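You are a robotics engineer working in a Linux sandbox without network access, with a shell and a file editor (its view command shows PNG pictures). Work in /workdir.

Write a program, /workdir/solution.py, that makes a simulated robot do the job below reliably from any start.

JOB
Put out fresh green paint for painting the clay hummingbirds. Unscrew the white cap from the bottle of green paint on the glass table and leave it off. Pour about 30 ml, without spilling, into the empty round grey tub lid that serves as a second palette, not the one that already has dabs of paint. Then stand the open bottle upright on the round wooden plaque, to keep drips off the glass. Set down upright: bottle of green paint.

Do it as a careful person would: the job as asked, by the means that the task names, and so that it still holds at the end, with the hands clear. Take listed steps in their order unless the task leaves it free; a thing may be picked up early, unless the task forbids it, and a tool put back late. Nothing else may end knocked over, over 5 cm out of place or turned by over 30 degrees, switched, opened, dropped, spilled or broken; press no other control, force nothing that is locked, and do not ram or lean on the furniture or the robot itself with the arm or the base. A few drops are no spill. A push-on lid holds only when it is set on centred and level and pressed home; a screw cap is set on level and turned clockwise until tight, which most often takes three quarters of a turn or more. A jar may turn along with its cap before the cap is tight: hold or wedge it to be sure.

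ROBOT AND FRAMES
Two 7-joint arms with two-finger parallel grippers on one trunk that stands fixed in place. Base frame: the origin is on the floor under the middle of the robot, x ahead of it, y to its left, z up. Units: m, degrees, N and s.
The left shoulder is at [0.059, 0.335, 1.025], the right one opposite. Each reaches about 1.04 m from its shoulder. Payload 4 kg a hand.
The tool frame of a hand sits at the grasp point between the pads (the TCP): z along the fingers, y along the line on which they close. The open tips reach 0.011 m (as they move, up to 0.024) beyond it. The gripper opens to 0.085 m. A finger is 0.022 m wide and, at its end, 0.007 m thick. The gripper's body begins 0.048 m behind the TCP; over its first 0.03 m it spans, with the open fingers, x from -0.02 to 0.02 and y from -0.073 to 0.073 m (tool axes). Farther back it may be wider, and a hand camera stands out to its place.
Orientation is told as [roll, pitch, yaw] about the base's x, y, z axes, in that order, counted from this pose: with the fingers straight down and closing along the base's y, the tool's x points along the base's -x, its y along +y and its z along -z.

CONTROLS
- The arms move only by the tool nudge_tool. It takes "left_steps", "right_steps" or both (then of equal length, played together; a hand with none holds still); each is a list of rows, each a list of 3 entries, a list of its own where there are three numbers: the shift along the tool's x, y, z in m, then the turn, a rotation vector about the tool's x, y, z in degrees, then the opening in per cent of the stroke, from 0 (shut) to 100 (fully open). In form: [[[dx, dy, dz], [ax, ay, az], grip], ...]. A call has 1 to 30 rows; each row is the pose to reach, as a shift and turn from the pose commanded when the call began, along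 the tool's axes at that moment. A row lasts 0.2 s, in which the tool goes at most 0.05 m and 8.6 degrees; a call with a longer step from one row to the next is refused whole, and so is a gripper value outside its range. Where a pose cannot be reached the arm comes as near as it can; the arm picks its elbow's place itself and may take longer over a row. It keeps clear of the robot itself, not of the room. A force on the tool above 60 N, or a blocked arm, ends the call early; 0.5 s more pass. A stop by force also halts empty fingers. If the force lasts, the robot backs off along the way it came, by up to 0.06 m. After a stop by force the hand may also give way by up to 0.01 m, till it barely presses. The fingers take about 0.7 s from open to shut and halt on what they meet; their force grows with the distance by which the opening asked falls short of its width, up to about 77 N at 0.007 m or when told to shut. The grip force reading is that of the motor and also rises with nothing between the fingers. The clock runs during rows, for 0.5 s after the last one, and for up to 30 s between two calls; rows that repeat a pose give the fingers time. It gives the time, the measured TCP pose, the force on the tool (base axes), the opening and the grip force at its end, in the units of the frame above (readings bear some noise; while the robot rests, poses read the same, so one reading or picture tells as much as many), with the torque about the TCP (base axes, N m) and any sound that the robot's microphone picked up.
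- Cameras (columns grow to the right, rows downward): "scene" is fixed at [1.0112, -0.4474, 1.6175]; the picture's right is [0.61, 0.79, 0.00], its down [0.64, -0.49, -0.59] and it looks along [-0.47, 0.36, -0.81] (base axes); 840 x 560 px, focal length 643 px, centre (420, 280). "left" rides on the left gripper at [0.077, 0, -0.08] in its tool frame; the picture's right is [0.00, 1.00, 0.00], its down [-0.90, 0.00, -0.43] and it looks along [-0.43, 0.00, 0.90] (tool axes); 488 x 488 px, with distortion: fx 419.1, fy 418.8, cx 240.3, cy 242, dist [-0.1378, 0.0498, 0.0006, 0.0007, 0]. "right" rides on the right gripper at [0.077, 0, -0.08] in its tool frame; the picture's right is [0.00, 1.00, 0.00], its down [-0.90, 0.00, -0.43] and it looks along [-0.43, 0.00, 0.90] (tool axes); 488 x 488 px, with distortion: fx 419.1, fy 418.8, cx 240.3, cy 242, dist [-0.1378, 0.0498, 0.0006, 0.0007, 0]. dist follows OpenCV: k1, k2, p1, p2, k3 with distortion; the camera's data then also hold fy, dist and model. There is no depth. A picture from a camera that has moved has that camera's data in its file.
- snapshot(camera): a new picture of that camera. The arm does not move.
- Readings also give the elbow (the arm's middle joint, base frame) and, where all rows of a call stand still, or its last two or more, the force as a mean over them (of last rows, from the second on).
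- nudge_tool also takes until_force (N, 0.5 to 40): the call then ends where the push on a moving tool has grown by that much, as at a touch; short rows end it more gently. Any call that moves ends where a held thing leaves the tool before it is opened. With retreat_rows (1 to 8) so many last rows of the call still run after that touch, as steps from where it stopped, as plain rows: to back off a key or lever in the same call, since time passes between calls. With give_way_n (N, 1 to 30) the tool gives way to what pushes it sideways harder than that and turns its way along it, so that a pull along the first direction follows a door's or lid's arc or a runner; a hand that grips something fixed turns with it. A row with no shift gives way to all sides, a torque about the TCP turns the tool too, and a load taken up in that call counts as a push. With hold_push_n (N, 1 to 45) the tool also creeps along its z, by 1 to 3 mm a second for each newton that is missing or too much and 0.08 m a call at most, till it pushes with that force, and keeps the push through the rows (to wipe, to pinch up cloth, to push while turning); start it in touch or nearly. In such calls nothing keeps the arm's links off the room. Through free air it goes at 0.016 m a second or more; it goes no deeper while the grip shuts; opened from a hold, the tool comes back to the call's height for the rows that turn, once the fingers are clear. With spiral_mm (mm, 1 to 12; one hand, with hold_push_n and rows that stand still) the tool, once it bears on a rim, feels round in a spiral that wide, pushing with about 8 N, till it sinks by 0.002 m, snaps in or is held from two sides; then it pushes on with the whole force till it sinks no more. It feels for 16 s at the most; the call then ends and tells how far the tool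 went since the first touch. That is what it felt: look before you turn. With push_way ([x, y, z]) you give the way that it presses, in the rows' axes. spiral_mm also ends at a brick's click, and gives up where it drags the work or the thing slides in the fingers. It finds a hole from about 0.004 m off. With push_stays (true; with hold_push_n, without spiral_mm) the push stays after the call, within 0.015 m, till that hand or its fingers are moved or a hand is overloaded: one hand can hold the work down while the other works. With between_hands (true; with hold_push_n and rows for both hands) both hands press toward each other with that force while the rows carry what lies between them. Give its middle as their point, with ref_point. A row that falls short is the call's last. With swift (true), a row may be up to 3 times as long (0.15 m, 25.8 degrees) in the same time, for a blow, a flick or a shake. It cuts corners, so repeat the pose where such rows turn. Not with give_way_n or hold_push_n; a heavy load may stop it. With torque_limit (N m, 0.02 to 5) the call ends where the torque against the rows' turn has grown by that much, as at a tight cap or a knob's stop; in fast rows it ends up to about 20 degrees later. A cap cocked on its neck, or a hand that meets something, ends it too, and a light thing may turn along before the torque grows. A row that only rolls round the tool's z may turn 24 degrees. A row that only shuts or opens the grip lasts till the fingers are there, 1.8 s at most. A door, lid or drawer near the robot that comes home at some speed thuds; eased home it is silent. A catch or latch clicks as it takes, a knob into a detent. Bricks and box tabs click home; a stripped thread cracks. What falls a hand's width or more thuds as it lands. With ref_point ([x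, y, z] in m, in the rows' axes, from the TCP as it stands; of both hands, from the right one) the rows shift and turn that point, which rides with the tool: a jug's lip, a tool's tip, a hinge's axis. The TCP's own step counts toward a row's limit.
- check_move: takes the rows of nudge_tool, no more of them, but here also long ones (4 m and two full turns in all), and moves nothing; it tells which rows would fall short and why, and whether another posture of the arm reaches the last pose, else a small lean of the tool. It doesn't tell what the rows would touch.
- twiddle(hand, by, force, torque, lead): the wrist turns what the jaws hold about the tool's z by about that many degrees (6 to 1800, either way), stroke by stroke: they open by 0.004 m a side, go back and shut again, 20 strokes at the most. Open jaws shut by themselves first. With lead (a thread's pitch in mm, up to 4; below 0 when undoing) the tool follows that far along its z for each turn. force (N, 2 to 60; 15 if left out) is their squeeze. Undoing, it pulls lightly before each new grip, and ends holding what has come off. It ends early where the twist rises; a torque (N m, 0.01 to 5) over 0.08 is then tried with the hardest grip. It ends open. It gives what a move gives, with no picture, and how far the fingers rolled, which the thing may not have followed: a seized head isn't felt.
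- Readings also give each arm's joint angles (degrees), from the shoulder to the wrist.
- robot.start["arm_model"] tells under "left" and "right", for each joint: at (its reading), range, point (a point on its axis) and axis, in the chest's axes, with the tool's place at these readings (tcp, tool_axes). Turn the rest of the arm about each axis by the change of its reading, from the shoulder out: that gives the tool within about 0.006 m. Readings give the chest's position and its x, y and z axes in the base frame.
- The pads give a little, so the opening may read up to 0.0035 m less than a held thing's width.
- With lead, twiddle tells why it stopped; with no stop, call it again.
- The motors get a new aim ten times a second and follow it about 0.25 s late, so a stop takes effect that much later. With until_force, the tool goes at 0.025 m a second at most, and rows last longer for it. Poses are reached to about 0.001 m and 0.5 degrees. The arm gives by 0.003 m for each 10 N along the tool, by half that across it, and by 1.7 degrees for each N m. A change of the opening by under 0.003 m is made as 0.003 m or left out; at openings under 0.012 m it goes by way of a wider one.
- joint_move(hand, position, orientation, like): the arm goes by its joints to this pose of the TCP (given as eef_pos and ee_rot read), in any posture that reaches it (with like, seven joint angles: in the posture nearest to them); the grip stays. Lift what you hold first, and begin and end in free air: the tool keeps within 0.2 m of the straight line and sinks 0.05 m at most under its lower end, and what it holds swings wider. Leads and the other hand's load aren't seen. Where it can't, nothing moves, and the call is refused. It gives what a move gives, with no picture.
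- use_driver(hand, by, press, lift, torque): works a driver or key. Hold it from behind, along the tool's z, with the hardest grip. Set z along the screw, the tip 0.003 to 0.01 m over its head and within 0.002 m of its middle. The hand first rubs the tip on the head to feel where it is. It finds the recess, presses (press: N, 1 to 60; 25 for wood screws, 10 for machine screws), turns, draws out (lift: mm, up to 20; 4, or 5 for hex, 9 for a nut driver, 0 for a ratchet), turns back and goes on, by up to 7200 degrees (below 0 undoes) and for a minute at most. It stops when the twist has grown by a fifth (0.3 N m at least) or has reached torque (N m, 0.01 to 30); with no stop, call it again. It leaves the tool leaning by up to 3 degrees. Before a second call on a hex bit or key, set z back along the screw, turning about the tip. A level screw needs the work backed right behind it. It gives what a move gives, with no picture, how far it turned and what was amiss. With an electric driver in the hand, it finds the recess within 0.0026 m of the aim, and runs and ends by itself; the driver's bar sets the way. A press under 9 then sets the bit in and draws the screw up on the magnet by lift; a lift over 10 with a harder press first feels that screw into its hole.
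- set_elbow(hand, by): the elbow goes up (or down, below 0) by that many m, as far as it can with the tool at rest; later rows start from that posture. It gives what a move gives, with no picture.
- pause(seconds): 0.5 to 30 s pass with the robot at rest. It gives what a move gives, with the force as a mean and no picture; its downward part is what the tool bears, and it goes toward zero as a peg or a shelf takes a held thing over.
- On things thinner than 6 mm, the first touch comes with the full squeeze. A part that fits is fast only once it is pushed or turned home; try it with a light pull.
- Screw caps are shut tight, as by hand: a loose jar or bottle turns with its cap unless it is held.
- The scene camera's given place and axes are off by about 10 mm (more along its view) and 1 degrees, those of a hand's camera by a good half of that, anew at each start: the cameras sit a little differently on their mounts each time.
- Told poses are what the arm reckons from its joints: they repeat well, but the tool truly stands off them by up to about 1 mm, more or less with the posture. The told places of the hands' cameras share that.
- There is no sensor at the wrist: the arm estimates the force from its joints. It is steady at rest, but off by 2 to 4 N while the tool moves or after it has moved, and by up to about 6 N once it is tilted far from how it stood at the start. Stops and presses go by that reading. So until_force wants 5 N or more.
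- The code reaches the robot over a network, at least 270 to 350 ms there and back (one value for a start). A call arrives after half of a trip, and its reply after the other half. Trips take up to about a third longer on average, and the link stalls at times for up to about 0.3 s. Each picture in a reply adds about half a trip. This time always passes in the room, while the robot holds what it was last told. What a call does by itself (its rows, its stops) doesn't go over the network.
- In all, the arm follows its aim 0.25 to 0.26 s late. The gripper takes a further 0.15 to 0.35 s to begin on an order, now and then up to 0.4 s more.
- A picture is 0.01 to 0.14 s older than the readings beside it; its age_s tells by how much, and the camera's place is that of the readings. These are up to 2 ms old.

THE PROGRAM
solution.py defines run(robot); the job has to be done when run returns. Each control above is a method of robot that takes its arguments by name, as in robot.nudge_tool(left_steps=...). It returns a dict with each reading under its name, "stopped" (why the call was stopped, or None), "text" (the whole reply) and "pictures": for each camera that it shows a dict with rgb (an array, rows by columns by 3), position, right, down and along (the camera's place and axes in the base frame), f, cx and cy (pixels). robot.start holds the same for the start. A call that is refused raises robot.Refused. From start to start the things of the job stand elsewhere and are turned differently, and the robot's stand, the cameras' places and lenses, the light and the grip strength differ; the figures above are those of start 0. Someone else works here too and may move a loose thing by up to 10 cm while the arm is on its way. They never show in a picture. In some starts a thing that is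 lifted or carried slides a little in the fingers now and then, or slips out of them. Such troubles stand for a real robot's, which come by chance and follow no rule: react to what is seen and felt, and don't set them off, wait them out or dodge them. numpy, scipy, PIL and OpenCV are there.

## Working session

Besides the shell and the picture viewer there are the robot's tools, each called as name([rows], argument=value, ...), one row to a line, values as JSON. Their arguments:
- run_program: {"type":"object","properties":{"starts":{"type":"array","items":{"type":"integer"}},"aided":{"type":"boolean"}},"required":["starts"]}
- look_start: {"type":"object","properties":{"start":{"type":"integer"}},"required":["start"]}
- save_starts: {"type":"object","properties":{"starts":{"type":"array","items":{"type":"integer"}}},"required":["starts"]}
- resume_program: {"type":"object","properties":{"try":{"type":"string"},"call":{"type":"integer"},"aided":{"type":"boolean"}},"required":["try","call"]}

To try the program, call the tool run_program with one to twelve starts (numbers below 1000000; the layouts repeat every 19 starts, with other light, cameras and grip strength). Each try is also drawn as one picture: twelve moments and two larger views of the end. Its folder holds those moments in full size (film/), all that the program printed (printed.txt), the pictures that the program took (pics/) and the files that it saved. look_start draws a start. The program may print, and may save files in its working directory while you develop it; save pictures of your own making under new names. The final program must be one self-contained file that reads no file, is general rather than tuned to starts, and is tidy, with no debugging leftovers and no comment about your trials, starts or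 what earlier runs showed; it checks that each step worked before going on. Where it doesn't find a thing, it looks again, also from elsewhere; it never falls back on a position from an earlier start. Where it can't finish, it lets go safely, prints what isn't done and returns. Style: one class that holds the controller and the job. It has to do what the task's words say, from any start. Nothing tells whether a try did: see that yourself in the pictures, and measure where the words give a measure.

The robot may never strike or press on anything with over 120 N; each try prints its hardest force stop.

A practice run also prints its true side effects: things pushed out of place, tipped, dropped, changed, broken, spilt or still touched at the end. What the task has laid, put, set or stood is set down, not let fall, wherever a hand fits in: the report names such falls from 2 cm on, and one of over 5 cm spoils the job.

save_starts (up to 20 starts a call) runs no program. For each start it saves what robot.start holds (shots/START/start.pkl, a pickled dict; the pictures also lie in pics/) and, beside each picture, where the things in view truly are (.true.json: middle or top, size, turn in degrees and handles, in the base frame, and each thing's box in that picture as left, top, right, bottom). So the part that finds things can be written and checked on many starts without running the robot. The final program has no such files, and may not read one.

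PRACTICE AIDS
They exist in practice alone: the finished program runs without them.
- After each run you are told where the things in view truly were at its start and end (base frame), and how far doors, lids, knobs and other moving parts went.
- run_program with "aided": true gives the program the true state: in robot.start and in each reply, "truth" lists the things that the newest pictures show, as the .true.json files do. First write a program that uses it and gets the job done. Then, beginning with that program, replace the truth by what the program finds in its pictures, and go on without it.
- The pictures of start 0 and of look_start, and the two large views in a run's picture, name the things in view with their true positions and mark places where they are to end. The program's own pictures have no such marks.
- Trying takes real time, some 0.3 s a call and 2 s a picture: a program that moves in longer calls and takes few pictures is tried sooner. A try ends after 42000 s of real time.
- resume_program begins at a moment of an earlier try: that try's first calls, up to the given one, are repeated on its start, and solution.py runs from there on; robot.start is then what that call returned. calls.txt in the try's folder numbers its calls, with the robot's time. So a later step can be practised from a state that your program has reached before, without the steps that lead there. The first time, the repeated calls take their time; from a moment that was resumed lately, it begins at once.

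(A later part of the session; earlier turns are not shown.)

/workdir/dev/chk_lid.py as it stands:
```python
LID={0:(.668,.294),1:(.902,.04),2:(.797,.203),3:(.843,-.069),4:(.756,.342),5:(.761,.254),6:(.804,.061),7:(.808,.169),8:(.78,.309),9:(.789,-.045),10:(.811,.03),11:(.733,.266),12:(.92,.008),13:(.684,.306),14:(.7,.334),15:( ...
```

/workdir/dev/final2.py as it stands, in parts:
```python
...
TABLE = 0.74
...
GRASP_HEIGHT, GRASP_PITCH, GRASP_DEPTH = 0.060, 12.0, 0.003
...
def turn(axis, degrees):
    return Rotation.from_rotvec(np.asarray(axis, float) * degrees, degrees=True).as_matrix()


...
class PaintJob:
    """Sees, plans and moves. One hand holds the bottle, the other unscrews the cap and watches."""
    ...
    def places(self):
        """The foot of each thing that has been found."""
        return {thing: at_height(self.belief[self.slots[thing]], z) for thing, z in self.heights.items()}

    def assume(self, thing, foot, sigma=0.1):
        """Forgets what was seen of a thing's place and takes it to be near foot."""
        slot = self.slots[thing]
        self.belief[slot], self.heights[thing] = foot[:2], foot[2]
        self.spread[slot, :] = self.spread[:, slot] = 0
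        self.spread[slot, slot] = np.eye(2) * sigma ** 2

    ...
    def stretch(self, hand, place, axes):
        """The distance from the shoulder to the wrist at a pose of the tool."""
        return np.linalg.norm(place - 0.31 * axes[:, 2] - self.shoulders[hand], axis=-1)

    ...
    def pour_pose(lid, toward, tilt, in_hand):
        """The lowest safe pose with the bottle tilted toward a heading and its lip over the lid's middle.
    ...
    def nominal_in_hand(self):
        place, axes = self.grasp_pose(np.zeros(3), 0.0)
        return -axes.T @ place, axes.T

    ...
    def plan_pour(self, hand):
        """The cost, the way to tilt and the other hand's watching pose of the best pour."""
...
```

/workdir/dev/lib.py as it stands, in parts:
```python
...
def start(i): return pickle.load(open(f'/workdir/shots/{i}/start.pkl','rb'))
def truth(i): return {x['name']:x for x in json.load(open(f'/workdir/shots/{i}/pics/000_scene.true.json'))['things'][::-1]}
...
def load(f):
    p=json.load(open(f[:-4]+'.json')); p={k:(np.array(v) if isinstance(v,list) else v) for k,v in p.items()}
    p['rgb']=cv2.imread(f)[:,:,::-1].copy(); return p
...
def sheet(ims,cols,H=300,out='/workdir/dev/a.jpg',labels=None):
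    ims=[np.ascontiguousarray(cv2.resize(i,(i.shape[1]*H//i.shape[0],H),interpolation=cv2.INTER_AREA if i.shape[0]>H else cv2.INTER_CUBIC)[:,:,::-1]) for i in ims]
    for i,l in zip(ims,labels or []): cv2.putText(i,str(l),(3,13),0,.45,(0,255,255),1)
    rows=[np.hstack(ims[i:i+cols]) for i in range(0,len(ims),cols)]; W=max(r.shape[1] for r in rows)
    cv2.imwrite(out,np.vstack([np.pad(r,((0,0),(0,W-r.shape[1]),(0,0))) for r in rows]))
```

View /workdir/runs/024_start103/film.png

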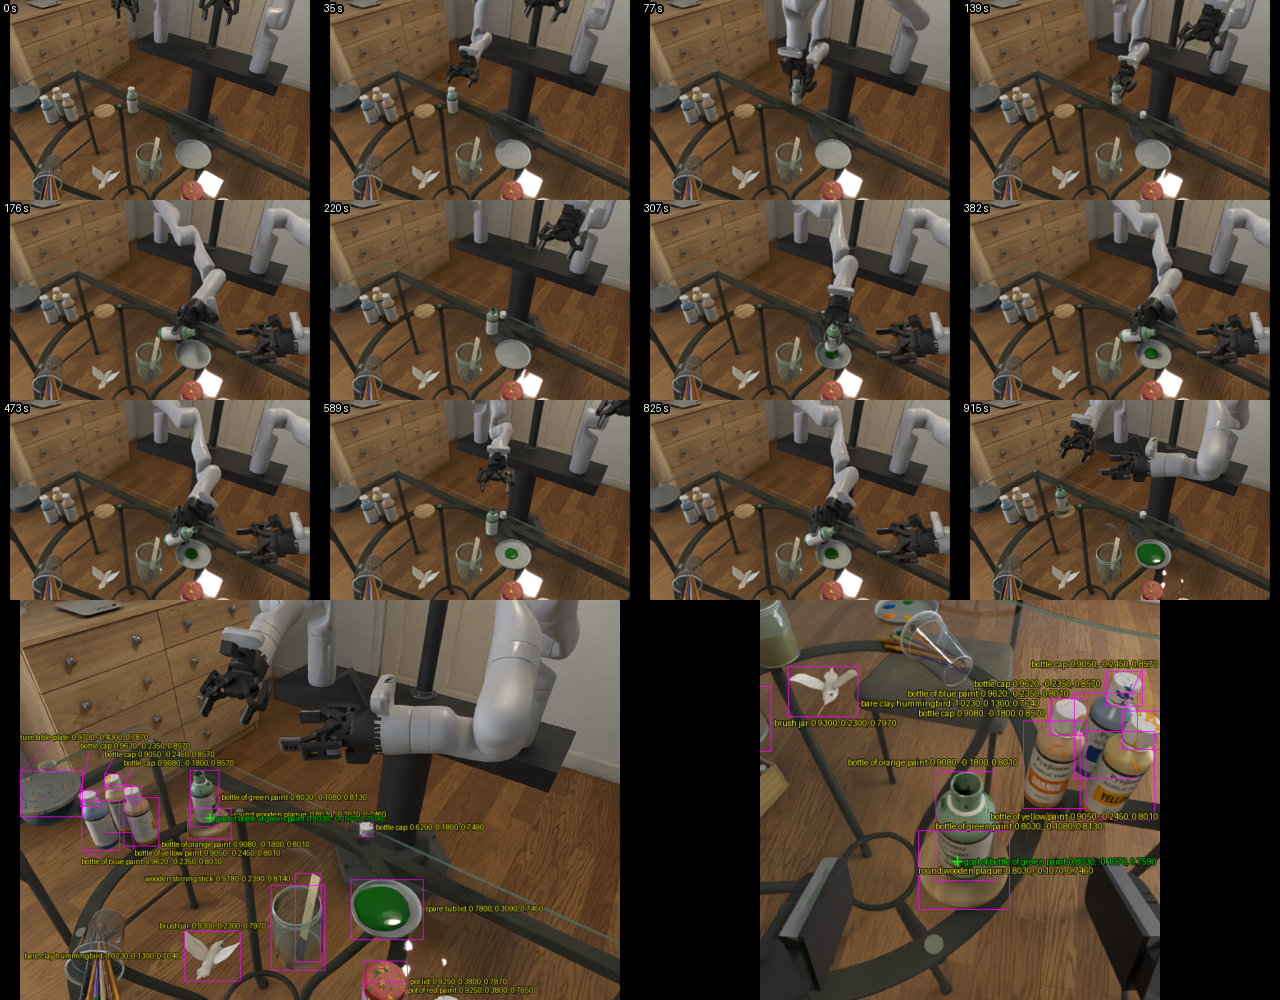

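```bash
cd /workdir && cat src/20_motion.py src/30_bottle.py
```

```text
    # ------------------------------------------------------------------ motion

    def call(self, control, **arguments):
        self.state = getattr(self.robot, control)(**arguments)
        return self.state

    def pose(self, hand):
        axes = Rotation.from_euler("xyz", self.state[hand + "_ee_rot"], degrees=True).as_matrix()
        return np.array(self.state[hand + "_eef_pos"], float), axes @ FINGERS_DOWN

    def follow(self, hand, poses, **options):
        """Plays the poses as rows. Returns why it was stopped, or None."""
        for first in range(0, len(poses), 30):
            place, axes = self.pose(hand)
            rows = [[(axes.T @ (p - place)).tolist(), turn_between(axes, r).tolist(), self.grips[hand]]
                    for p, r in poses[first:first + 30]]
            stopped = self.call("nudge_tool", **{hand + "_steps": rows}, **options)["stopped"]
            if stopped:
                return stopped
        return None

    def line(self, hand, place, axes, step, degrees):
        """Poses on the straight way to a pose, eased at both ends."""
        start, start_axes = self.pose(hand)
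        spin = turn_between(start_axes, axes)
        rows = int(max(np.linalg.norm(place - start) / step, np.linalg.norm(spin) / degrees)) + 2
        shares = np.cumsum(np.minimum(np.minimum(np.arange(rows), np.arange(rows)[::-1]) + 0.5, 1.0))
        return [(start + (place - start) * s, start_axes @ turn(spin, s)) for s in shares / shares[-1]]

    def is_at(self, hand, place, axes, within=0.004):
        now, now_axes = self.pose(hand)
        return np.linalg.norm(now - place) < within and np.linalg.norm(turn_between(now_axes, axes)) < 2.5

    def move(self, hand, place, axes=None, step=0.035, degrees=7.0):
        """A straight move that has to arrive."""
        axes = self.pose(hand)[1] if axes is None else axes
        for _ in range(2):
            stopped = self.follow(hand, self.line(hand, place, axes, step, degrees))
            if stopped:
                raise RuntimeError(f"the {hand} hand was stopped: {stopped}")
            if self.is_at(hand, place, axes):
                return
        raise RuntimeError(f"the {hand} hand does not reach {np.round(place, 3)}")

    def rise(self, hand, z):
        """Takes an empty hand up to a height, drawing it in where the arm would be too short."""
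        place, axes = self.pose(hand)
        if place[2] < z - 0.01:
            place = at_height(place, z)
            while self.stretch(hand, place, axes) > 0.70:
                place = place + 0.01 * level(bearing(self.shoulders[hand] - place))
            self.follow(hand, self.line(hand, place, axes, 0.035, 7.0))

    def travel(self, hand, place, axes):
        """Brings an empty hand to a pose by way of the free air over the things."""
        other = OTHER[hand]
        if other != self.holder and np.linalg.norm(self.pose(other)[0] - place) < 0.3:
            self.swing(other, *self.camera_pose(np.array([0.7, -0.45 * INWARD[other], TABLE]), 0, 64, 0.56))
        self.swing(hand, place, axes)

    def swing(self, hand, place, axes):
        self.rise(hand, CLEAR)
        above = at_height(place, max(place[2], CLEAR))
        while self.stretch(hand, above, axes) > 0.71:
            above = above + 0.01 * level(bearing(self.shoulders[hand] - above))
        angles = Rotation.from_matrix(axes @ FINGERS_DOWN).as_euler("xyz", degrees=True)
        try:
            self.call("joint_move", hand=hand, position=above.tolist(), orientation=angles.tolist(),
                      like=[0, 45, 0, 90, 0, 0, 0])
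        except self.robot.Refused:
            self.move(hand, above, axes)
        if not self.is_at(hand, place, axes):
            self.move(hand, place, axes)

    def grip(self, hand, opening):
        self.grips[hand] = opening
        self.call("nudge_tool", **{hand + "_steps": [[[0, 0, 0], [0, 0, 0], opening]]})

    def holds(self, hand, thing):
        """Whether the fingers are shut on something as wide as the thing."""
        opening = self.state[hand + "_opening"]
        return -0.008 < opening - 2 * RADIUS[thing] < 0.004 and opening > self.grips[hand] / 100 * 0.085 + 0.003

    def lower_to_touch(self, hand, expected):
        """Lowers the hand till what it holds stands. Returns how far above the expected height it did."""
        place, axes = self.pose(hand)
        for _ in range(4):
            rows = self.line(hand, at_height(place, expected - 0.008), axes, 0.002, 5.0)
            stopped = self.follow(hand, rows, until_force=6.0)
            if not stopped or self.pose(hand)[0][2] < expected + 0.004:
                break
        return self.pose(hand)[0][2] - expected

    # ---------------------------------------------------------------- planning

    def stretch(self, hand, place, axes):
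        """The distance from the shoulder to the wrist at a pose of the tool."""
        return np.linalg.norm(place - 0.31 * axes[:, 2] - self.shoulders[hand], axis=-1)

    def strain(self, hand, poses):
        """0 for poses in easy reach, growing toward the arm's limits, infinite past them."""
        spans = np.array([self.stretch(hand, *pose) for pose in poses])
        if spans.max() > 0.728 or spans.min() < 0.27:
            return np.inf
        return (max(spans.max() - 0.66, 0) / 0.06) ** 2 + (max(0.36 - spans.min(), 0) / 0.06) ** 2

    @staticmethod
    def grasp_pose(foot, heading, back=0.0, up=0.0, pitch=GRASP_PITCH):
        """The pose that holds a bottle standing at foot, or one on the way there."""
        return foot + (GRASP_HEIGHT + up) * UP - (GRASP_DEPTH + back) * level(heading), pointing(heading, pitch)

    def plan_heading(self, hand, foot):
        """The cost and the heading of the best side grasp at foot."""
        radial = bearing(foot - self.shoulders[hand])
        options = []
        for heading in radial + INWARD[hand] * np.arange(-25, 46, 5):
            poses = [self.grasp_pose(foot, heading, *way) for way in APPROACH]
            options.append((self.strain(hand, poses) + ((heading - 0.7 * radial) / 40) ** 2, heading))
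        return min(options)

    def free_spots(self, clearances):
        """Places on the front strip of the glass that keep these distances from the known things."""
        x, y = np.meshgrid(self.front + np.arange(-0.01, 0.101, 0.01), np.arange(-0.46, 0.501, 0.01))
        spots = np.column_stack([x.ravel(), y.ravel(), np.full(x.size, TABLE)])
        for thing, clearance in clearances.items():
            if thing in self.places:
                spots = spots[apart(spots, self.places[thing]) > RADIUS[thing] + clearance]
        return spots

    def plan_standing(self, hand, cost):
        """The free spot for the bottle with the least cost that the hand reaches, and its heading."""
        spots = self.free_spots({"lid": 0.045, "plaque": 0.045, "cap": 0.07})
        costs = np.array([cost(spot) for spot in spots])
        for index in np.argsort(costs):
            strain, heading = self.plan_heading(hand, spots[index])
            if np.isfinite(costs[index]) and strain < 2.5:
                return spots[index], heading
        raise RuntimeError("there is no free spot for the bottle in reach")

    def cap_strain(self, hand, foot):
        return self.strain(hand, [(foot + (CAP_GRASP_HEIGHT + 0.04) * UP, FINGERS_DOWN)])

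    def camera_pose(self, target, heading, elevation, distance):
        """The pose in which a hand's camera looks at the target along a heading, from this high and far."""
        axes = pointing(heading, elevation - 25.5)
        eye = target - distance * pointing(heading, elevation)[:, 2]
        return eye - axes @ [0.077, 0.0, -0.081], axes

    @staticmethod
    def pour_pose(lid, toward, tilt, in_hand):
        """The lowest safe pose with the bottle tilted toward a heading and its lip over the lid's middle.

        in_hand is the bottle's foot and its axes in the tool frame: x away from the palm, z to the mouth.
        toward is that heading together with the side of the hand that it lies on, +1 for the left.
        """
        heading, side = toward
        foot, bottle_axes = in_hand
        ahead = level(heading - 90 * side)
        axes = turn(ahead, -side * tilt) @ np.column_stack([ahead, np.cross(UP, ahead), UP]) @ bottle_axes.T
        lip = axes @ (foot + bottle_axes @ [0, side * MOUTH_RADIUS, BOTTLE_HEIGHT])
        heel = axes @ (foot + bottle_axes @ [0, side * RADIUS["bottle"], 0])
        lowest = min((HAND @ axes.T)[:, 2].min(), heel[2], lip[2])
        return at_height(lid - lip, TABLE + CARRY_HEIGHT - lowest), axes

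    def nominal_in_hand(self):
        place, axes = self.grasp_pose(np.zeros(3), 0.0)
        return -axes.T @ place, axes.T

    def intrusion(self, points, target):
        """The cost of reaching into the low space behind a target, where other things stand."""
        depths = np.maximum(points[:, 0] - max(target[0], self.front + 0.12), 0)
        return (np.max(depths * (points[:, 2] < TABLE + 0.16)) / 0.03) ** 2

    def plan_watch(self, hand, target, heading, elevation, nearest):
        """The cost and the pose of the best close look at a target, roughly along a heading."""
        options = []
        for aside in (-20, -10, 0, 10, 20):
            for farther in (0.0, 0.04, 0.08, 0.13):
                place, axes = self.camera_pose(target + 0.015 * UP, heading + aside, elevation, nearest + farther)
                cost = self.strain(hand, [(place, axes)]) + self.intrusion(place + HAND @ axes.T, target)
                options.append((cost + 5 * farther + (aside / 30) ** 2, (place, axes)))
        return min(options, key=lambda option: option[0])

    def plan_pour(self, hand):
        """The cost, the way to tilt and the other hand's watching pose of the best pour."""
        lid, side = self.places["lid"], INWARD[hand]
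        options = []
        for heading in side * np.arange(85, 161, 5):
            poses = [self.pour_pose(lid, (heading, side), tilt, self.nominal_in_hand()) for tilt in (0, 60, 90, 120)]
            heel = lid - BOTTLE_HEIGHT * level(heading)
            cost = self.strain(hand, poses) + self.intrusion(heel[None], lid) + ((side * heading - 115) / 40) ** 2
            watching, pose = self.plan_watch(OTHER[hand], lid, heading + 180 - 10 * side, 46, 0.27)
            options.append((cost + watching, (heading, side), pose))
        return min(options, key=lambda option: option[0])

    # ------------------------------------------------------ handling the bottle

    def best_hand(self, cost):
        """The hand with the lower cost. Changing hands counts against it."""
        hand = min(OTHER, key=lambda hand: cost(hand) + (8 if hand != (self.holder or "right") else 0))
        if not np.isfinite(cost(hand)):
            raise RuntimeError("neither hand reaches far enough")
        return hand

    def approach(self, hand):
        """Closes in on the bottle, looking at each step. Backs out and returns False if it isn't where it was."""
        foot = self.places["bottle"]
        heading = self.plan_heading(hand, foot)[1]
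        self.travel(hand, *self.grasp_pose(foot, heading, *APPROACH[0]))
        way_back = []
        for way in APPROACH[1:] + [None]:
            seen = self.sight(self.look(hand), "bottle")
            if not seen or apart(foot, self.places["bottle"]) > (0.007 if way is None else 0.015):
                for pose in reversed(way_back):
                    self.move(hand, *pose)
                if not seen:
                    self.find("bottle")
                return False
            if way is not None:
                foot = self.places["bottle"]
                way_back.append(self.pose(hand))
                self.move(hand, *self.grasp_pose(foot, heading, *way), step=0.025)
        return True

    def take_bottle(self, wanted=None):
        """Gets the bottle into a hand, if need be into the wanted one by way of the table."""
        for _ in range(8):
            if self.holder and wanted in (None, self.holder):
                return
            if self.holder:
                self.put_bottle_down(lambda spot: self.plan_heading(wanted, spot)[0])
            foot = self.places["bottle"]
            in_reach = wanted and np.isfinite(self.plan_heading(wanted, foot)[0])
            hand = wanted if in_reach else self.best_hand(lambda hand: self.plan_heading(hand, foot)[0])
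            if self.approach(hand):
                self.close_on_bottle(hand)
        raise RuntimeError("the bottle could not be taken")

    def close_on_bottle(self, hand):
        self.holder, self.in_hand = hand, self.nominal_in_hand()
        self.grip(hand, ON_BOTTLE)
        place, axes = self.pose(hand)
        foot = self.places["bottle"]
        centred = foot - axes[:, 1] * (axes[:, 1] @ (foot - place))
        self.assume("bottle", at_height(centred, foot[2]), 0.002)
        self.sight(self.look(hand), "bottle")
        self.check_hold()

    def bottle_pose(self):
        """The foot and the axes of the bottle in the hand."""
        place, axes = self.pose(self.holder)
        return place + axes @ self.in_hand[0], axes @ self.in_hand[1]

    def holding_pose(self, foot, heading):
        """The pose of the hand in which the bottle is upright at foot."""
        axes = turn(UP, heading) @ self.in_hand[1].T
        return foot - axes @ self.in_hand[0], axes

    def check_hold(self):
        """Makes sure that the bottle is in the fingers, and measures how it lies there."""
        if not self.holds(self.holder, "bottle"):
            raise RuntimeError("the bottle is not in the fingers")
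        view = self.look(self.holder)
        place, axes = self.pose(self.holder)
        foot, bottle_axes = self.bottle_pose()
        ahead, across, along = bottle_axes.T
        motions = [[*0.008 * ahead, 0, 0, 0], [*0.003 * across, 0, 0, 0], [*0.008 * along, 0, 0, 0],
                   [*-0.09 * np.radians(8) * ahead, *8 * across]]
        fits = []
        for sunk, lean in ((0, 0), (0.012, 0), (0, 15), (0, -15), (0.024, 0)):
            leaning = turn(across, lean) @ bottle_axes
            start = foot + GRASP_HEIGHT * (along - leaning[:, 2]) - sunk * along
            fits.append(self.fit_outline(view, self.parts_of("bottle"), start, leaning, motions))
            if fits[-1][2] > 0.55:
                break
        foot, bottle_axes, support = max(fits, key=lambda fit: fit[2])
        if support < 0.3:
            raise RuntimeError("the bottle is not seen in the fingers")
        self.in_hand = axes.T @ (foot - place), axes.T @ bottle_axes

    def check_firm_hold(self):
        self.check_hold()
        foot, axes = self.in_hand
        proper_foot, proper_axes = self.nominal_in_hand()
        slid = np.linalg.norm(foot - proper_foot + GRASP_HEIGHT * (axes - proper_axes)[:, 2])
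        if slid > 0.014 or np.linalg.norm(turn_between(axes, proper_axes)) > 12:
            raise RuntimeError("the bottle has slid in the fingers")

    def carry(self, goal, heading, check):
        """Carries the bottle upright and low to over a place, along the free front of the table."""
        foot, axes = self.bottle_pose()
        start, first = at_height(foot, TABLE + CARRY_HEIGHT), bearing(axes[:, 0])
        goal = at_height(goal, start[2])
        if abs(foot[2] - start[2]) > 0.004:
            self.lifted = True
            self.move(self.holder, *self.holding_pose(start, first), step=0.01)
            check()
        corners = [start, goal]
        if apart(start, goal) > 0.12:
            corners[1:1] = [np.minimum(corner, [self.front + 0.16, np.inf, np.inf]) for corner in (start, goal)]
        done, length = 0.0, np.linalg.norm(np.diff(corners, axis=0), axis=1).sum()
        for a, b in zip(corners, corners[1:]):
            legs = int(np.ceil(apart(a, b) / 0.12))
            for leg in range(1, legs + 1):
                done += apart(a, b) / legs
                pose = self.holding_pose(a + (b - a) * leg / legs, first + (heading - first) * done / length)
                self.move(self.holder, *pose, step=0.02, degrees=3.0)
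                check()

    def set_down(self, goal):
        """Lowers the upright bottle onto goal. Returns whether it came to stand at that height."""
        heading = bearing(self.bottle_pose()[1][:, 0])
        self.move(self.holder, *self.holding_pose(goal + 0.010 * UP, heading), step=0.008, degrees=3.0)
        above = self.lower_to_touch(self.holder, self.holding_pose(goal, heading)[0][2])
        self.check_hold()
        foot = self.bottle_pose()[0]
        self.lifted = above < -0.007 or abs(foot[2] - goal[2]) > 0.006
        self.assume("bottle", at_height(foot, goal[2]), 0.004)
        return not self.lifted

    def put_bottle_down(self, cost):
        """Stands the bottle on a free spot near by, and lets go of it."""
        foot = self.bottle_pose()[0]
        spot, heading = self.plan_standing(self.holder, lambda spot: cost(spot) + apart(spot, foot) / 0.1)
        self.carry(spot, heading, self.check_hold)
        if not self.set_down(spot):
            raise RuntimeError("the bottle does not stand on the table")
        self.release()

    def release(self):
        """Opens the hand that holds the bottle and backs it out."""
        hand, foot = self.holder, self.bottle_pose()[0]
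        if self.lifted:
            self.assume("bottle", at_height(foot, TABLE))
        self.holder, self.lifted = None, False
        self.grip(hand, OPEN)
        place, axes = self.pose(hand)
        heading = bearing(axes[:, 2])
        for back, up, pitch in APPROACH[-3::-2]:
            away = place - back * level(heading) + up * UP
            self.follow(hand, self.line(hand, away, pointing(heading, pitch), 0.02, 5.0))
```

```bash
cd /workdir && ls runs/024_start103/pics | grep png | sed -n 15,75p | tr '\n' ' '; cat dev/seq.py; cat runs/024_start103/pics/$(ls runs/024_start103/pics | grep json | sed -n 30p)
```

```text
031_right.png 037_left.png 040_left.png 042_right.png 048_right.png 060_left.png 062_right.png 064_right.png 067_right.png 069_right.png 074_right.png 075_left.png 076_left.png 079_left.png 080_right.png 082_left.png 083_right.png 085_left.png 086_right.png 088_left.png 090_right.png 092_left.png 093_right.png 095_left.png 096_right.png 099_left.png 100_right.png 107_right.png 109_right.png 112_right.png 121_left.png 125_right.png 128_right.png 130_right.png 132_right.png 134_right.png 136_right.png 137_right.png 140_right.png 142_right.png 147_right.png 148_left.png 149_left.png 151_left.png 152_right.png 154_left.png 155_right.png 157_left.png 158_right.png 161_left.png 162_right.png 164_left.png 165_right.png 167_left.png 168_right.png 170_left.png 171_right.png 173_left.png 174_right.png 177_left.png 180_left.png from v import *
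import sys
from chk_lid import LID
run=sys.argv[1]; n=int(run.split('start')[1]); j=job(run); j.pouring=True; j.capped=False
fs=sorted(glob.glob(f'/workdir/runs/{run}/pics/*_left.png')); calls=open(f'/workdir/runs/{run}/calls.txt').read().split('\n')
ims=[];L=[]
for f in fs[5:]:
    v=j.view_of('left',load(f)); j.start_belief(); j.assume('lid',np.array([*LID[n%19],TABLE]),.0005)
    ft,s=j.fit_standing(v,'lid',j.places['lid'])
    if s<.6: continue
    j.note(v,'lid',ft); a=j.puddle_area(v)
    if a>0: ims.append(v['rgb'].clip(0,255).astype(np.uint8)[60:400,70:410]); L.append('%s %.1f'%(f[-12:-9],(a/PUDDLE)**1.25)); print(L[-1])
sheet(ims,6,270,out='/workdir/dev/b.jpg',labels=L)
{"position": [0.7155, 0.4792, 0.9475], "right": [-0.9401, -0.341, -0.0018], "down": [-0.2433, 0.6743, -0.6972], "along": [0.239, -0.6549, -0.7169], "f": 419.1, "cx": 240.3, "cy": 242.0, "fy": 418.8, "dist": [-0.1378, 0.0498, 0.0006, 0.0007, 0], "model": "radial", "age_s": 0.046}
```

```bash
cd /workdir && python - <<'E'
import json,glob,numpy as np
for f in sorted(glob.glob('runs/024_start103/pics/*_right.json')):
    j=json.load(open(f)); r,d,a=(np.array(j[k]) for k in ('right','down','along'))
    x=-0.9*d-0.43*a; z=-0.43*d+0.9*a
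    roll=np.degrees(np.arctan2(r[2],x[2]))
    if abs(roll)>20:
        tcp=np.array(j['position'])-0.077*x+0.08*z
        print(f[-14:-11],'roll %.1f'%roll,'head %.1f'%np.degrees(np.arctan2(z[1],z[0])),'pitch %.1f'%np.degrees(np.arcsin(-z[2]/np.linalg.norm(z))),tcp.round(3))
E
```

```text
000 roll -127.2 head -53.7 pitch 89.9 [ 0.492 -0.232  1.034]
074 roll 46.5 head 8.5 pitch 11.4 [0.798 0.262 0.826]
080 roll 64.2 head 3.1 pitch 8.7 [0.802 0.257 0.829]
083 roll 67.4 head 2.7 pitch 7.9 [0.801 0.256 0.831]
086 roll 67.4 head 2.7 pitch 7.9 [0.801 0.256 0.831]
090 roll 70.5 head 2.2 pitch 7.0 [0.8   0.254 0.832]
093 roll 73.0 head 2.3 pitch 6.0 [0.8   0.254 0.833]
096 roll 74.4 head 2.2 pitch 5.8 [0.8   0.253 0.833]
100 roll 75.7 head 2.1 pitch 5.1 [0.799 0.252 0.833]
147 roll 45.5 head 11.7 pitch 8.6 [0.793 0.257 0.823]
152 roll 63.8 head 7.9 pitch 6.3 [0.797 0.252 0.83 ]
155 roll 67.0 head 4.8 pitch 6.4 [0.8   0.254 0.831]
158 roll 70.0 head 4.1 pitch 6.1 [0.801 0.252 0.832]
162 roll 72.8 head 3.3 pitch 5.4 [0.8   0.253 0.833]
165 roll 75.9 head 3.9 pitch 4.6 [0.801 0.252 0.833]
168 roll 78.6 head 3.7 pitch 3.2 [0.801 0.252 0.833]
171 roll 81.7 head 3.4 pitch 2.6 [0.802 0.252 0.833]
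174 roll 84.2 head 2.9 pitch 1.9 [0.801 0.251 0.834]
223 roll 46.1 head 8.7 pitch 11.1 [0.796 0.259 0.826]
229 roll 64.0 head 5.8 pitch 7.4 [0.8   0.253 0.83 ]
232 roll 65.1 head 5.7 pitch 6.8 [0.799 0.252 0.831]
240 roll 66.0 head 5.7 pitch 6.6 [0.799 0.252 0.831]
244 roll 67.8 head 4.9 pitch 6.3 [0.799 0.252 0.831]
252 roll 68.2 head 5.4 pitch 6.3 [0.798 0.252 0.831]
256 roll 70.2 head 4.8 pitch 5.7 [0.8   0.251 0.832]
264 roll 71.1 head 4.8 pitch 5.4 [0.799 0.252 0.833]
267 roll 72.0 head 4.7 pitch 4.9 [0.799 0.252 0.833]
276 roll 72.9 head 5.0 pitch 4.6 [0.799 0.25  0.833]
279 roll 74.7 head 4.4 pitch 4.7 [0.8   0.251 0.834]
288 roll 75.2 head 5.1 pitch 3.9 [0.799 0.251 0.834]
291 roll 77.1 head 2.3 pitch 4.5 [0.801 0.252 0.834]
300 roll 78.0 head 2.7 pitch 3.7 [0.803 0.252 0.833]
303 roll 79.1 head 2.7 pitch 3.6 [0.802 0.252 0.835]
311 roll 80.4 head 2.7 pitch 3.1 [0.802 0.251 0.834]
315 roll 80.4 head 2.7 pitch 3.1 [0.802 0.251 0.834]
363 roll 45.5 head 11.7 pitch 8.3 [0.793 0.256 0.823]
369 roll 63.9 head 8.8 pitch 5.6 [0.797 0.249 0.83 ]
372 roll 64.8 head 7.7 pitch 6.3 [0.796 0.248 0.831]
380 roll 66.0 head 8.5 pitch 5.3 [0.796 0.247 0.831]
383 roll 67.4 head 8.4 pitch 5.2 [0.797 0.247 0.832]
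392 roll 68.1 head 7.8 pitch 5.1 [0.797 0.247 0.833]
395 roll 69.7 head 7.7 pitch 4.3 [0.796 0.246 0.833]
403 roll 70.9 head 7.5 pitch 4.2 [0.796 0.247 0.833]
406 roll 72.0 head 7.5 pitch 4.2 [0.797 0.245 0.833]
415 roll 73.1 head 7.7 pitch 4.0 [0.797 0.247 0.834]
418 roll 74.3 head 7.6 pitch 3.9 [0.797 0.245 0.834]
426 roll 75.2 head 8.1 pitch 3.0 [0.797 0.247 0.835]
429 roll 76.8 head 7.2 pitch 3.2 [0.797 0.245 0.834]
438 roll 77.3 head 7.6 pitch 3.1 [0.796 0.246 0.834]
441 roll 79.4 head 7.0 pitch 2.6 [0.798 0.245 0.833]
449 roll 79.9 head 7.3 pitch 2.5 [0.798 0.245 0.834]
452 roll 81.1 head 7.2 pitch 1.9 [0.797 0.245 0.834]
461 roll 82.3 head 7.0 pitch 2.0 [0.797 0.246 0.834]
464 roll 83.7 head 7.0 pitch 1.3 [0.797 0.246 0.834]
472 roll 84.3 head 6.9 pitch 1.3 [0.797 0.246 0.834]
475 roll 86.2 head 6.9 pitch 0.9 [0.797 0.245 0.834]
484 roll 86.8 head 7.2 pitch 1.1 [0.797 0.246 0.834]
487 roll 88.5 head 6.7 pitch 0.3 [0.797 0.246 0.833]
490 roll 89.7 head 7.2 pitch 0.3 [0.797 0.246 0.833]
493 roll 90.5 head 7.2 pitch -0.1 [0.796 0.246 0.834]
496 roll 91.9 head 7.1 pitch -0.7 [0.797 0.247 0.833]
499 roll 93.0 head 7.2 pitch -0.3 [0.796 0.247 0.836]
502 roll 93.2 head 7.1 pitch -0.7 [0.797 0.247 0.835]
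```

```bash
cd /workdir && cat > solution.py <<'E'
import numpy as np
def run(robot):
    s=robot.start
    for k,v in s.items():
        if k.startswith(('right','clock','stopped','text')): print(k,v)
    if 'arm_model' in s: print(s['arm_model']['right'])
E
python - <<'E'
import pickle
s=pickle.load(open('/workdir/shots/0/start.pkl','rb'))
print(s['arm_model']['right'])
E
```

```text
{'at': [4.43, 32.27, -30.97, 76.84, 16.46, 75.33, 144.41], 'range': [[-175.0, 175.0], [-126.0, 126.0], [-175.0, 175.0], [2.0, 145.0], [-175.0, 175.0], [-117.0, 117.0], [-175.0, 175.0]], 'point': [[0.06, -0.33, -0.1284], [0.0604, -0.3354, 0.0], [0.1729, -0.333, 0.1779], [0.2817, -0.3191, 0.3575], [0.4424, -0.1965, 0.3065], [0.5256, -0.1366, 0.2797], [0.5255, -0.1364, 0.1122]], 'axis': [[0.0, 0.0, 1.0], [-0.0772, 0.997, 0.0], [-0.5323, -0.0412, -0.8455], [-0.5, 0.8213, 0.2747], [-0.7864, -0.5635, 0.2532], [-0.5823, 0.813, 0.0006], [0.0003, -0.0005, 1.0]], 'slides': [False, False, False, False, False, False, False], 'tcp': [0.5254, -0.1363, -0.0298], 'tool_axes': [[-1.0, -0.0004, 0.0003], [-0.0004, 1.0, 0.0005], [-0.0003, 0.0005, -1.0]]}
```

resume_program(try="024_start103", call=79)

```text
start 103: the program ran to its end; ended at 186 s after 0 calls; force stops 0; side effects: paint green tipped; paint green is still touched; picture: runs/025_start103/film.png
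truly, at the start (base frame, m): bottle of green paint middle [0.729, -0.008, 0.801], turned -114.0 degrees; spare tub lid middle [0.78, 0.309, 0.745], turned -56.0 degrees; round wooden plaque middle [0.803, -0.107, 0.746], turned 175.0 degrees; bottle cap middle [0.729, -0.008, 0.857], turned -114.0 degrees; bottle cap middle [0.905, -0.245, 0.857], turned -80.0 degrees
truly, at the end (base frame, m): bottle of green paint middle [0.797, 0.247, 0.831], turned -145.0 degrees; spare tub lid middle [0.78, 0.309, 0.745], turned -56.0 degrees; round wooden plaque middle [0.803, -0.107, 0.746], turned 175.0 degrees; wooden stirring stick middle [0.918, 0.239, 0.814], turned 8.0 degrees; brush jar middle [0.93, 0.23, 0.797], turned 0.0 degrees; pot lid middle [0.925, 0.38, 0.787], turned -90.0 degrees; pot of red paint middle [0.925, 0.38, 0.765], turned -90.0 degrees; bottle cap middle [0.629, 0.18, 0.749], turned -169.0 degrees; pot lid middle [0.922, 0.475, 0.787], turned -90.0 degrees; pot of white paint middle [0.922, 0.475, 0.765], turned -90.0 degrees; pot lid middle [1.015, 0.37, 0.787], turned -90.0 degrees; pot of purple paint middle [1.015, 0.37, 0.765], turned -90.0 degrees; bare clay hummingbird middle [1.023, 0.13, 0.764], turned -160.0 degrees; water jar middle [1.115, 0.275, 0.787], turned 0.0 degrees; sponge middle [1.04, 0.53, 0.756]; round paintbrush middle [1.133, 0.028, 0.757], turned 65.0 degrees
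stopped None
text clock: 185.5
left_eef_pos: [0.7324, 0.4352, 0.8488]
left_ee_rot: [-0.5, 69.6, 109.4]
left_ft_force: [1.9, 1.4, 2.1]
left_ft_torque: [0.03, 0.15, 0.13]
left_opening: 0.0852
left_finger_force: 0.0
left_joint angles: [-47.8, 89.0, -62.6, 39.4, -4.6, 77.1, 102.9]
left_elbow: [0.3359, 0.6479, 1.0379]
right_eef_pos: [0.7996, 0.2526, 0.8329]
right_ee_rot: [84.8, 14.4, -89.3]
right_ft_force: [0.7, -1.7, -0.6]
right_ft_torque: [-0.15, 0.0, 0.14]
right_opening: 0.0417
right_finger_force: 72.9
right_joint angles: [52.8, 102.3, -2.4, 1.7, -82.7, -50.9, 151.7]
right_elbow: [0.313, -0.006, 0.9361]
right hand out of reach, approached as far as the arm can: row 1 (row 1: joint 4 at its end (1 is at the shoulder); short by 0.004 m and 6.0 degrees)
right joints allow a turn about the tool's z of: [320.0, -20.0]
chest position: [-0.0001, 0.0001, 1.0247]
chest axes: [[1.0, 0.0, 0.0], [0.0, 1.0, 0.0], [0.0, 0.0, 1.0]]
clock 185.5
right_eef_pos [0.7996, 0.2526, 0.8329]
right_ee_rot [84.8, 14.4, -89.3]
right_ft_force [0.7, -1.7, -0.6]
right_ft_torque [-0.15, 0.0, 0.14]
right_opening 0.0417
right_finger_force 72.9
right_joint angles [52.8, 102.3, -2.4, 1.7, -82.7, -50.9, 151.7]
right_elbow [0.313, -0.006, 0.9361]
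right hand out of reach, approached as far as the arm can row 1 (row 1: joint 4 at its end (1 is at the shoulder); short by 0.004 m and 6.0 degrees)
right joints allow a turn about the tool's z of [320.0, -20.0]
{'at': [-25.86, 32.53, -64.92, 83.98, 29.51, 81.94, 140.35], 'range': [[-175.0, 175.0], [-126.0, 126.0], [-175.0, 175.0], [2.0, 145.0], [-175.0, 175.0], [-117.0, 117.0], [-175.0, 175.0]], 'point': [[0.06, -0.33, -0.1284], [0.0577, -0.3348, 0.0], [0.1567, -0.3899, 0.1774], [0.2553, -0.4347, 0.3579], [0.4112, -0.2986, 0.3322], [0.4919, -0.2316, 0.3175], [0.4922, -0.2314, 0.1501]], 'axis': [[0.0, 0.0, 1.0], [0.4361, 0.8999, 0.0], [-0.4839, 0.2345, -0.8431], [-0.5024, 0.7145, 0.487], [-0.7634, -0.631, 0.1382], [-0.6372, 0.7707, -0.0009], [-0.0021, -0.0006, 1.0]], 'slides': [False, False, False, False, False, False, False], 'tcp': [0.4925, -0.2313, 0.008], 'tool_axes': [[-1.0, 0.0011, -0.0021], [0.0011, 1.0, 0.0006], [0.0021, 0.0006, -1.0]]}
```

```bash
cd /workdir && cp dev/final2.py solution.py
```

```text
(no output)
```

```bash
cd /workdir/dev && cat v.py plantest.py | head -80; ls ../shots | tr '\n' ' '; grep -h "^end" ../runs/016_*/log.txt ../runs/017_*/log.txt | cut -c1-40; grep "hold #" ../runs/016_start65/log.txt | cut -c1-110 | head -30
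```

```text
from lib import *
import glob,time
def build(extra=''):
    src=open('/workdir/src/00_head.py').read()+'\nclass PaintJob:\n'+''.join(open(f).read() for f in sorted(glob.glob('/workdir/src/[1-8]*.py')+glob.glob('/workdir/src/05*.py')))
    G={}; exec(compile(src+extra,'job','exec'),G); return G
G=build(); globals().update({k:v for k,v in G.items() if k[0]!='_'})
def job(run=None):
    j=PaintJob.__new__(PaintJob); j.gains={c:(j.white_balance({'rgb':cv2.imread(f'/workdir/runs/{run}/pics/000_{c}.png')[...,::-1]}) if run else np.ones(3,np.float32)) for c in ('left','right','scene')}; j.start_belief(); j.capped=True; j.pouring=False; return j
def foot(r,n):
    t=r['T'][n]; return np.array([*t['centre'][:2],t['foot_top_z'][0] if n=='bottle' else TABLE])
def draw(j,view,parts,f,axes=np.eye(3),S=2,crop=True,m=14):
    pts,_=j.outline(view,parts,f,axes); u=j.project(view,f+pts@axes.T)
    im=cv2.resize(view['rgb'].clip(0,255).astype(np.uint8),None,fx=S,fy=S,interpolation=cv2.INTER_CUBIC)
    for a in (u+.5)*S-.5: cv2.circle(im,tuple(int(x*16) for x in a),16,(255,0,255),-1,cv2.LINE_AA,4)
    if crop:
        lo=np.maximum(u.min(0)-m,0).astype(int)*S; hi=(u.max(0)+m).astype(int)*S; c=im[lo[1]:hi[1],lo[0]:hi[0]]
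        if c.size: im=c
    return im
RUNS=['009_start1','009_start4','009_start12']+['010_start%d'%i for i in (21,22,24,25,26,27,29,30,33,36)]
import sys; sys.path.insert(0,'/workdir'); from lib import start,truth
from solution import *
import time
class R: pass
for i in range(19):
    r=R(); r.start=start(i); r.start['truth']=list(truth(i).values()); d=Dev(r)
    d.front=[.635,.69,.70,.655,.67,.655,.715,.70,.675,.665,.65,.59,.715,.645,.665,.70,.66,.62,.655][i]
    t=time.time(); b=d.places['bottle']
    spot=d.plan_standing('right',lambda q:d.cap_strain('left',q)+apart(q,b)/.2)
    c,tw,w=d.plan_pour('right')
    print(i,np.round(d.plan_heading('right',b),1),np.round(d.plan_heading('right',d.places['plaque']),1),'spot',spot[0][:2].round(2),round(d.cap_strain('left',spot[0]),1),'pour',round(c,1),tw[0],w[0].round(2),round(bearing(w[1][:,2])),round(time.time()-t,1))
0 1 10 11 12 13 14 15 16 17 18 2 3 4 5 6 7 8 9 end 257.7 front 0.638 {'lid': array([0.6
end 274.8 front 0.682 {'lid': array([0.9
end 265.9 front 0.686 {'lid': array([0.7
end 276.3 front 0.638 {'lid': array([ 0.
end 286.8 front 0.634 {'lid': array([0.7
end 274.6 front 0.638 {'lid': array([0.7
end 266.4 front 0.69 {'lid': array([0.80
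end 277.1 front 0.686 {'lid': array([0.8
end 266.9 front 0.634 {'lid': array([0.7
end 254.5 front 0.638 {'lid': array([ 0.
end 285.9 front 0.638 {'lid': array([0.8
end 258.2 front 0.578 {'lid': array([0.7
end 267.5 front 0.686 {'lid': array([0.9
end 295.4 front 0.642 {'lid': array([0.6
end 272.3 front 0.638 {'lid': array([0.7
end 268.5 front 0.678 {'lid': array([0.7
end 278.3 front 0.634 {'lid': array([0.7
end 261.8 front 0.638 {'lid': array([ 0.
end 268.3 front 0.638 {'lid': array([0.7
end 274.8 front 0.634 {'lid': array([0.6
end 272.7 front 0.686 {'lid': array([0.9
end 273.7 front 0.678 {'lid': array([0.7
end 253.5 front 0.634 {'lid': array([ 0.
end 341.7 front 0.638 {'lid': array([0.7
    hold #8 42.7 op 0.0424 slid [0.1, -0.2, 1.7] lean [0.0, 0.3, 0.0] [0.68] err [-0.8, 0.2, -0.7] tilt 0.5 0
    hold #9 45.8 op 0.0424 slid [-0.1, -0.6, 1.7] lean [0.0, 0.1, 0.0] [0.65] err [-0.7, 0.2, -0.1] tilt 0.3 0
    hold #10 48.8 op 0.0424 slid [-0.3, -0.1, 2.1] lean [0.0, -0.0, 0.0] [0.71] err [-0.8, -0.0, -0.6] tilt 0.
    hold #11 54.2 op 0.0424 slid [0.0, -0.4, 2.0] lean [0.0, 0.1, 0.0] [0.72] err [-0.6, -0.2, -0.9] tilt 0.1 
    hold #17 144.0 op 0.0424 slid [0.2, 0.4, 2.6] lean [0.0, 0.3, 0.0] [0.79] err [0.2, -0.8, -0.8] tilt 0.4 0
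    hold #18 147.6 op 0.0424 slid [0.3, 0.3, 2.2] lean [0.0, 0.5, 0.0] [0.76] err [-0.3, -0.9, -0.3] tilt 0.1 
    hold #19 150.3 op 0.0424 slid [0.7, 0.9, 2.3] lean [0.0, 0.4, 0.0] [0.75] err [0.1, -0.5, 0.1] tilt 0.2 1
    hold #20 153.1 op 0.0424 slid [0.1, 0.7, 2.6] lean [-0.0, 0.3, 0.0] [0.77] err [0.3, -0.2, -0.1] tilt 0.1 
  hold #21 164.6 op 0.0424 slid [0.1, 1.1, 2.7] lean [0.0, -0.1, 0.0] [0.61] err [0.2, -0.7, 0.3] tilt 45.1 45
    hold #25 169.4 op 0.0424 slid [0.1, 1.2, 2.7] lean [0.0, -1.3, 0.0] [0.64] err [0.5, -1.0, 1.1] tilt 62.9 
    hold #27 173.2 op 0.0424 slid [-1.2, 0.8, 3.1] lean [0.0, -0.1, 0.0] [0.62] err [0.6, -1.5, 0.6] tilt 66.0
    hold #29 176.4 op 0.0424 slid [-0.2, 0.9, 2.6] lean [0.0, -1.0, 0.0] [0.64] err [0.2, -1.2, 0.3] tilt 69.1
    hold #31 179.7 op 0.0424 slid [-1.2, 1.3, 3.0] lean [0.0, -0.1, 0.0] [0.58] err [0.3, -1.8, 0.8] tilt 72.0
    hold #33 182.7 op 0.0424 slid [-1.2, 0.8, 2.9] lean [0.0, -0.3, 0.0] [0.61] err [0.4, -2.2, 0.1] tilt 74.8
    hold #35 185.9 op 0.0424 slid [-1.1, 1.3, 2.8] lean [0.0, -0.2, 0.0] [0.61] err [0.5, -1.5, 1.1] tilt 78.2
    hold #37 189.2 op 0.0424 slid [-1.2, 1.3, 3.1] lean [0.0, -0.1, 0.0] [0.59] err [0.5, -1.5, 0.6] tilt 81.2
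    hold #39 192.3 op 0.0424 slid [-1.3, 1.2, 3.0] lean [0.0, -0.2, 0.0] [0.6] err [1.2, -1.7, 0.8] tilt 83.8 
    hold #41 195.3 op 0.0424 slid [-0.8, 1.5, 3.1] lean [0.0, -0.7, 0.0] [0.61] err [0.5, -1.6, 1.2] tilt 87.0
    hold #43 198.4 op 0.0424 slid [-1.5, 1.4, 3.0] lean [0.0, 0.2, 0.0] [0.6] err [0.7, -1.9, 1.3] tilt 88.4 8
    hold #45 201.5 op 0.0424 slid [-1.3, 1.1, 3.0] lean [0.0, -0.0, 0.0] [0.61] err [0.4, -1.5, 1.1] tilt 89.1
    hold #47 204.6 op 0.0424 slid [-1.3, 0.9, 2.9] lean [0.0, 0.0, 0.0] [0.6] err [0.4, -2.1, 0.8] tilt 90.1 9
    hold #49 207.7 op 0.0424 slid [-1.0, 1.2, 3.0] lean [0.0, -0.5, 0.0] [0.6] err [0.3, -1.7, 1.3] tilt 91.2 
    hold #51 210.9 op 0.0424 slid [-0.7, 0.6, 2.9] lean [0.0, -0.6, 0.0] [0.61] err [0.1, -0.8, 0.7] tilt 92.2
    hold #54 233.5 op 0.0424 slid [0.5, -0.7, 2.2] lean [0.0, 0.2, 0.0] [0.73] err [-0.3, -0.4, -0.2] tilt 0.8
    hold #55 236.4 op 0.0424 slid [-0.2, -1.4, 2.9] lean [0.0, 0.6, 0.0] [0.72] err [0.1, -0.4, -0.5] tilt 0.4
    hold #56 239.4 op 0.0424 slid [0.0, 0.5, 2.4] lean [0.0, -0.0, 0.0] [0.68] err [0.1, -0.2, -0.2] tilt 0.5 
    hold #57 242.4 op 0.0424 slid [-0.0, -0.6, 2.5] lean [0.0, 0.5, 0.0] [0.72] err [0.1, 0.0, -0.1] tilt 0.3 
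    hold #58 244.5 op 0.042 slid [-0.6, 0.4, 2.8] lean [0.0, -0.2, -0.0] [0.72] err [0.0, -0.0, -1.0] tilt 0.4
    hold #60 255.3 op 0.042 slid [0.0, -0.1, 3.5] lean [0.0, -0.2, 0.0] [0.71] err [0.7, -0.2, -0.7] tilt 0.3 
```

```bash
cd /workdir/dev && cat > reach.py <<'E'
from v import *
from lib import start,truth
import sys
FR=[.638,.682,.686,.638,.634,.638,.69,.686,.634,.638,.638,.578,.686,.642,.638,.678,.634,.638,.638]
class R: pass
N={'bottle of green paint':'bottle','spare tub lid':'lid','round wooden plaque':'plaque'}
for i in range(19):
    r=R(); r.start=start(i); d=PaintJob(r); d.front=FR[i]
    for t in truth(i).values():
        if t['name'] in N: d.assume(N[t['name']],np.array([*t['centre'][:2],TABLE]))
    out=[]
    for lean in (0,-6,6):
        f,a=d.nominal_in_hand(); a2=turn(a[:,1],lean)@a; d.in_hand=(f+GRASP_HEIGHT*(a-a2)[:,2],a2); d.holder='right'
        c,tw,w=d.plan_pour('right')
        sp=[d.stretch('right',*d.pour_pose(d.places['lid'],tw,t,d.in_hand)) for t in (0,60,90,120)]
        out.append('c %.1f h %d max %.3f w %.3f'%(c,tw[0],max(sp),d.stretch('left',*w)))
    print(i,d.places['lid'][:2].round(2),' | '.join(out),'| left c %.1f'%d.plan_pour('left')[0])
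E
python reach.py
```

```text
0 [0.67 0.29] c 0.0 h 115 max 0.634 w 0.626 | c 0.0 h 115 max 0.658 w 0.626 | c 0.0 h 115 max 0.613 w 0.626 | left c 0.0
1 [0.9  0.04] c 1.7 h 105 max 0.655 w 0.669 | c 1.7 h 105 max 0.673 w 0.669 | c 1.7 h 105 max 0.642 w 0.669 | left c 1.6
2 [0.8 0.2] c 0.9 h 100 max 0.686 w 0.651 | c 0.9 h 100 max 0.712 w 0.651 | c 0.9 h 100 max 0.664 w 0.651 | left c 0.8
3 [ 0.84 -0.07] c 1.2 h 100 max 0.564 w 0.640 | c 1.2 h 100 max 0.582 w 0.640 | c 1.2 h 100 max 0.550 w 0.640 | left c 1.2
4 [0.76 0.34] c 4.1 h 115 max 0.721 w 0.656 | c 4.1 h 115 max 0.743 w 0.656 | c 4.1 h 115 max 0.701 w 0.656 | left c 1.2
5 [0.76 0.25] c 1.6 h 100 max 0.701 w 0.646 | c 1.6 h 100 max 0.728 w 0.646 | c 1.6 h 100 max 0.679 w 0.646 | left c 1.1
6 [0.8  0.06] c 0.9 h 100 max 0.598 w 0.614 | c 0.9 h 100 max 0.621 w 0.614 | c 0.9 h 100 max 0.579 w 0.614 | left c 0.9
7 [0.81 0.17] c 1.2 h 100 max 0.669 w 0.652 | c 1.2 h 100 max 0.694 w 0.652 | c 1.2 h 100 max 0.648 w 0.652 | left c 1.2
8 [0.78 0.31] c 3.5 h 110 max 0.722 w 0.619 | c 3.5 h 110 max 0.745 w 0.619 | c 3.5 h 110 max 0.702 w 0.619 | left c 1.2
9 [ 0.79 -0.04] c 1.2 h 100 max 0.530 w 0.588 | c 1.2 h 100 max 0.550 w 0.588 | c 1.2 h 100 max 0.514 w 0.588 | left c 1.2
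10 [0.81 0.03] c 1.2 h 100 max 0.586 w 0.616 | c 1.2 h 100 max 0.607 w 0.616 | c 1.2 h 100 max 0.567 w 0.616 | left c 1.2
11 [0.73 0.27] c 1.5 h 100 max 0.696 w 0.629 | c 1.5 h 100 max 0.723 w 0.629 | c 1.5 h 100 max 0.673 w 0.629 | left c 1.1
12 [0.92 0.01] c 1.8 h 105 max 0.657 w 0.684 | c 1.8 h 105 max 0.673 w 0.684 | c 1.8 h 105 max 0.646 w 0.684 | left c 1.8
13 [0.68 0.31] c 0.0 h 115 max 0.652 w 0.646 | c 0.0 h 115 max 0.676 w 0.646 | c 0.0 h 115 max 0.632 w 0.646 | left c 0.0
14 [0.7  0.33] c 0.1 h 120 max 0.671 w 0.639 | c 0.1 h 120 max 0.692 w 0.639 | c 0.1 h 120 max 0.653 w 0.639 | left c 0.0
15 [0.79 0.24] c 1.6 h 100 max 0.711 w 0.666 | c 1.6 h 100 max 0.737 w 0.666 | c 1.6 h 100 max 0.689 w 0.666 | left c 0.9
16 [0.77 0.22] c 1.3 h 100 max 0.681 w 0.637 | c 1.3 h 100 max 0.708 w 0.637 | c 1.3 h 100 max 0.659 w 0.637 | left c 1.2
17 [ 0.67 -0.03] c 0.0 h 115 max 0.426 w 0.508 | c 0.0 h 115 max 0.441 w 0.508 | c 0.0 h 115 max 0.420 w 0.508 | left c 0.0
18 [0.76 0.29] c 2.4 h 105 max 0.714 w 0.633 | c 2.4 h 105 max 0.739 w 0.633 | c 2.4 h 105 max 0.692 w 0.633 | left c 1.2
```

```bash
cd /workdir/dev && cat > holdseq.py <<'E'
from v import *
import sys,json
run=sys.argv[1]
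fs=sorted(glob.glob(f'/workdir/runs/{run}/pics/*_right.png'))
a,b=int(sys.argv[2]),int(sys.argv[3])
ims=[];L=[]
for f in fs[a:b]:
    j=json.load(open(f[:-3]+'json')); ims.append(cv2.imread(f)[...,::-1].copy()); L.append(f[-13:-10]+' y%.2f z%.3f'%tuple(j['position'][1:]))
print(len(fs))
sheet(ims,6,290,out='/workdir/dev/b.jpg',labels=L)
E
python holdseq.py 024_start103 3 21 && cp b.jpg c.jpg && python holdseq.py 024_start108 -30 -6
```

```text
122
52
```

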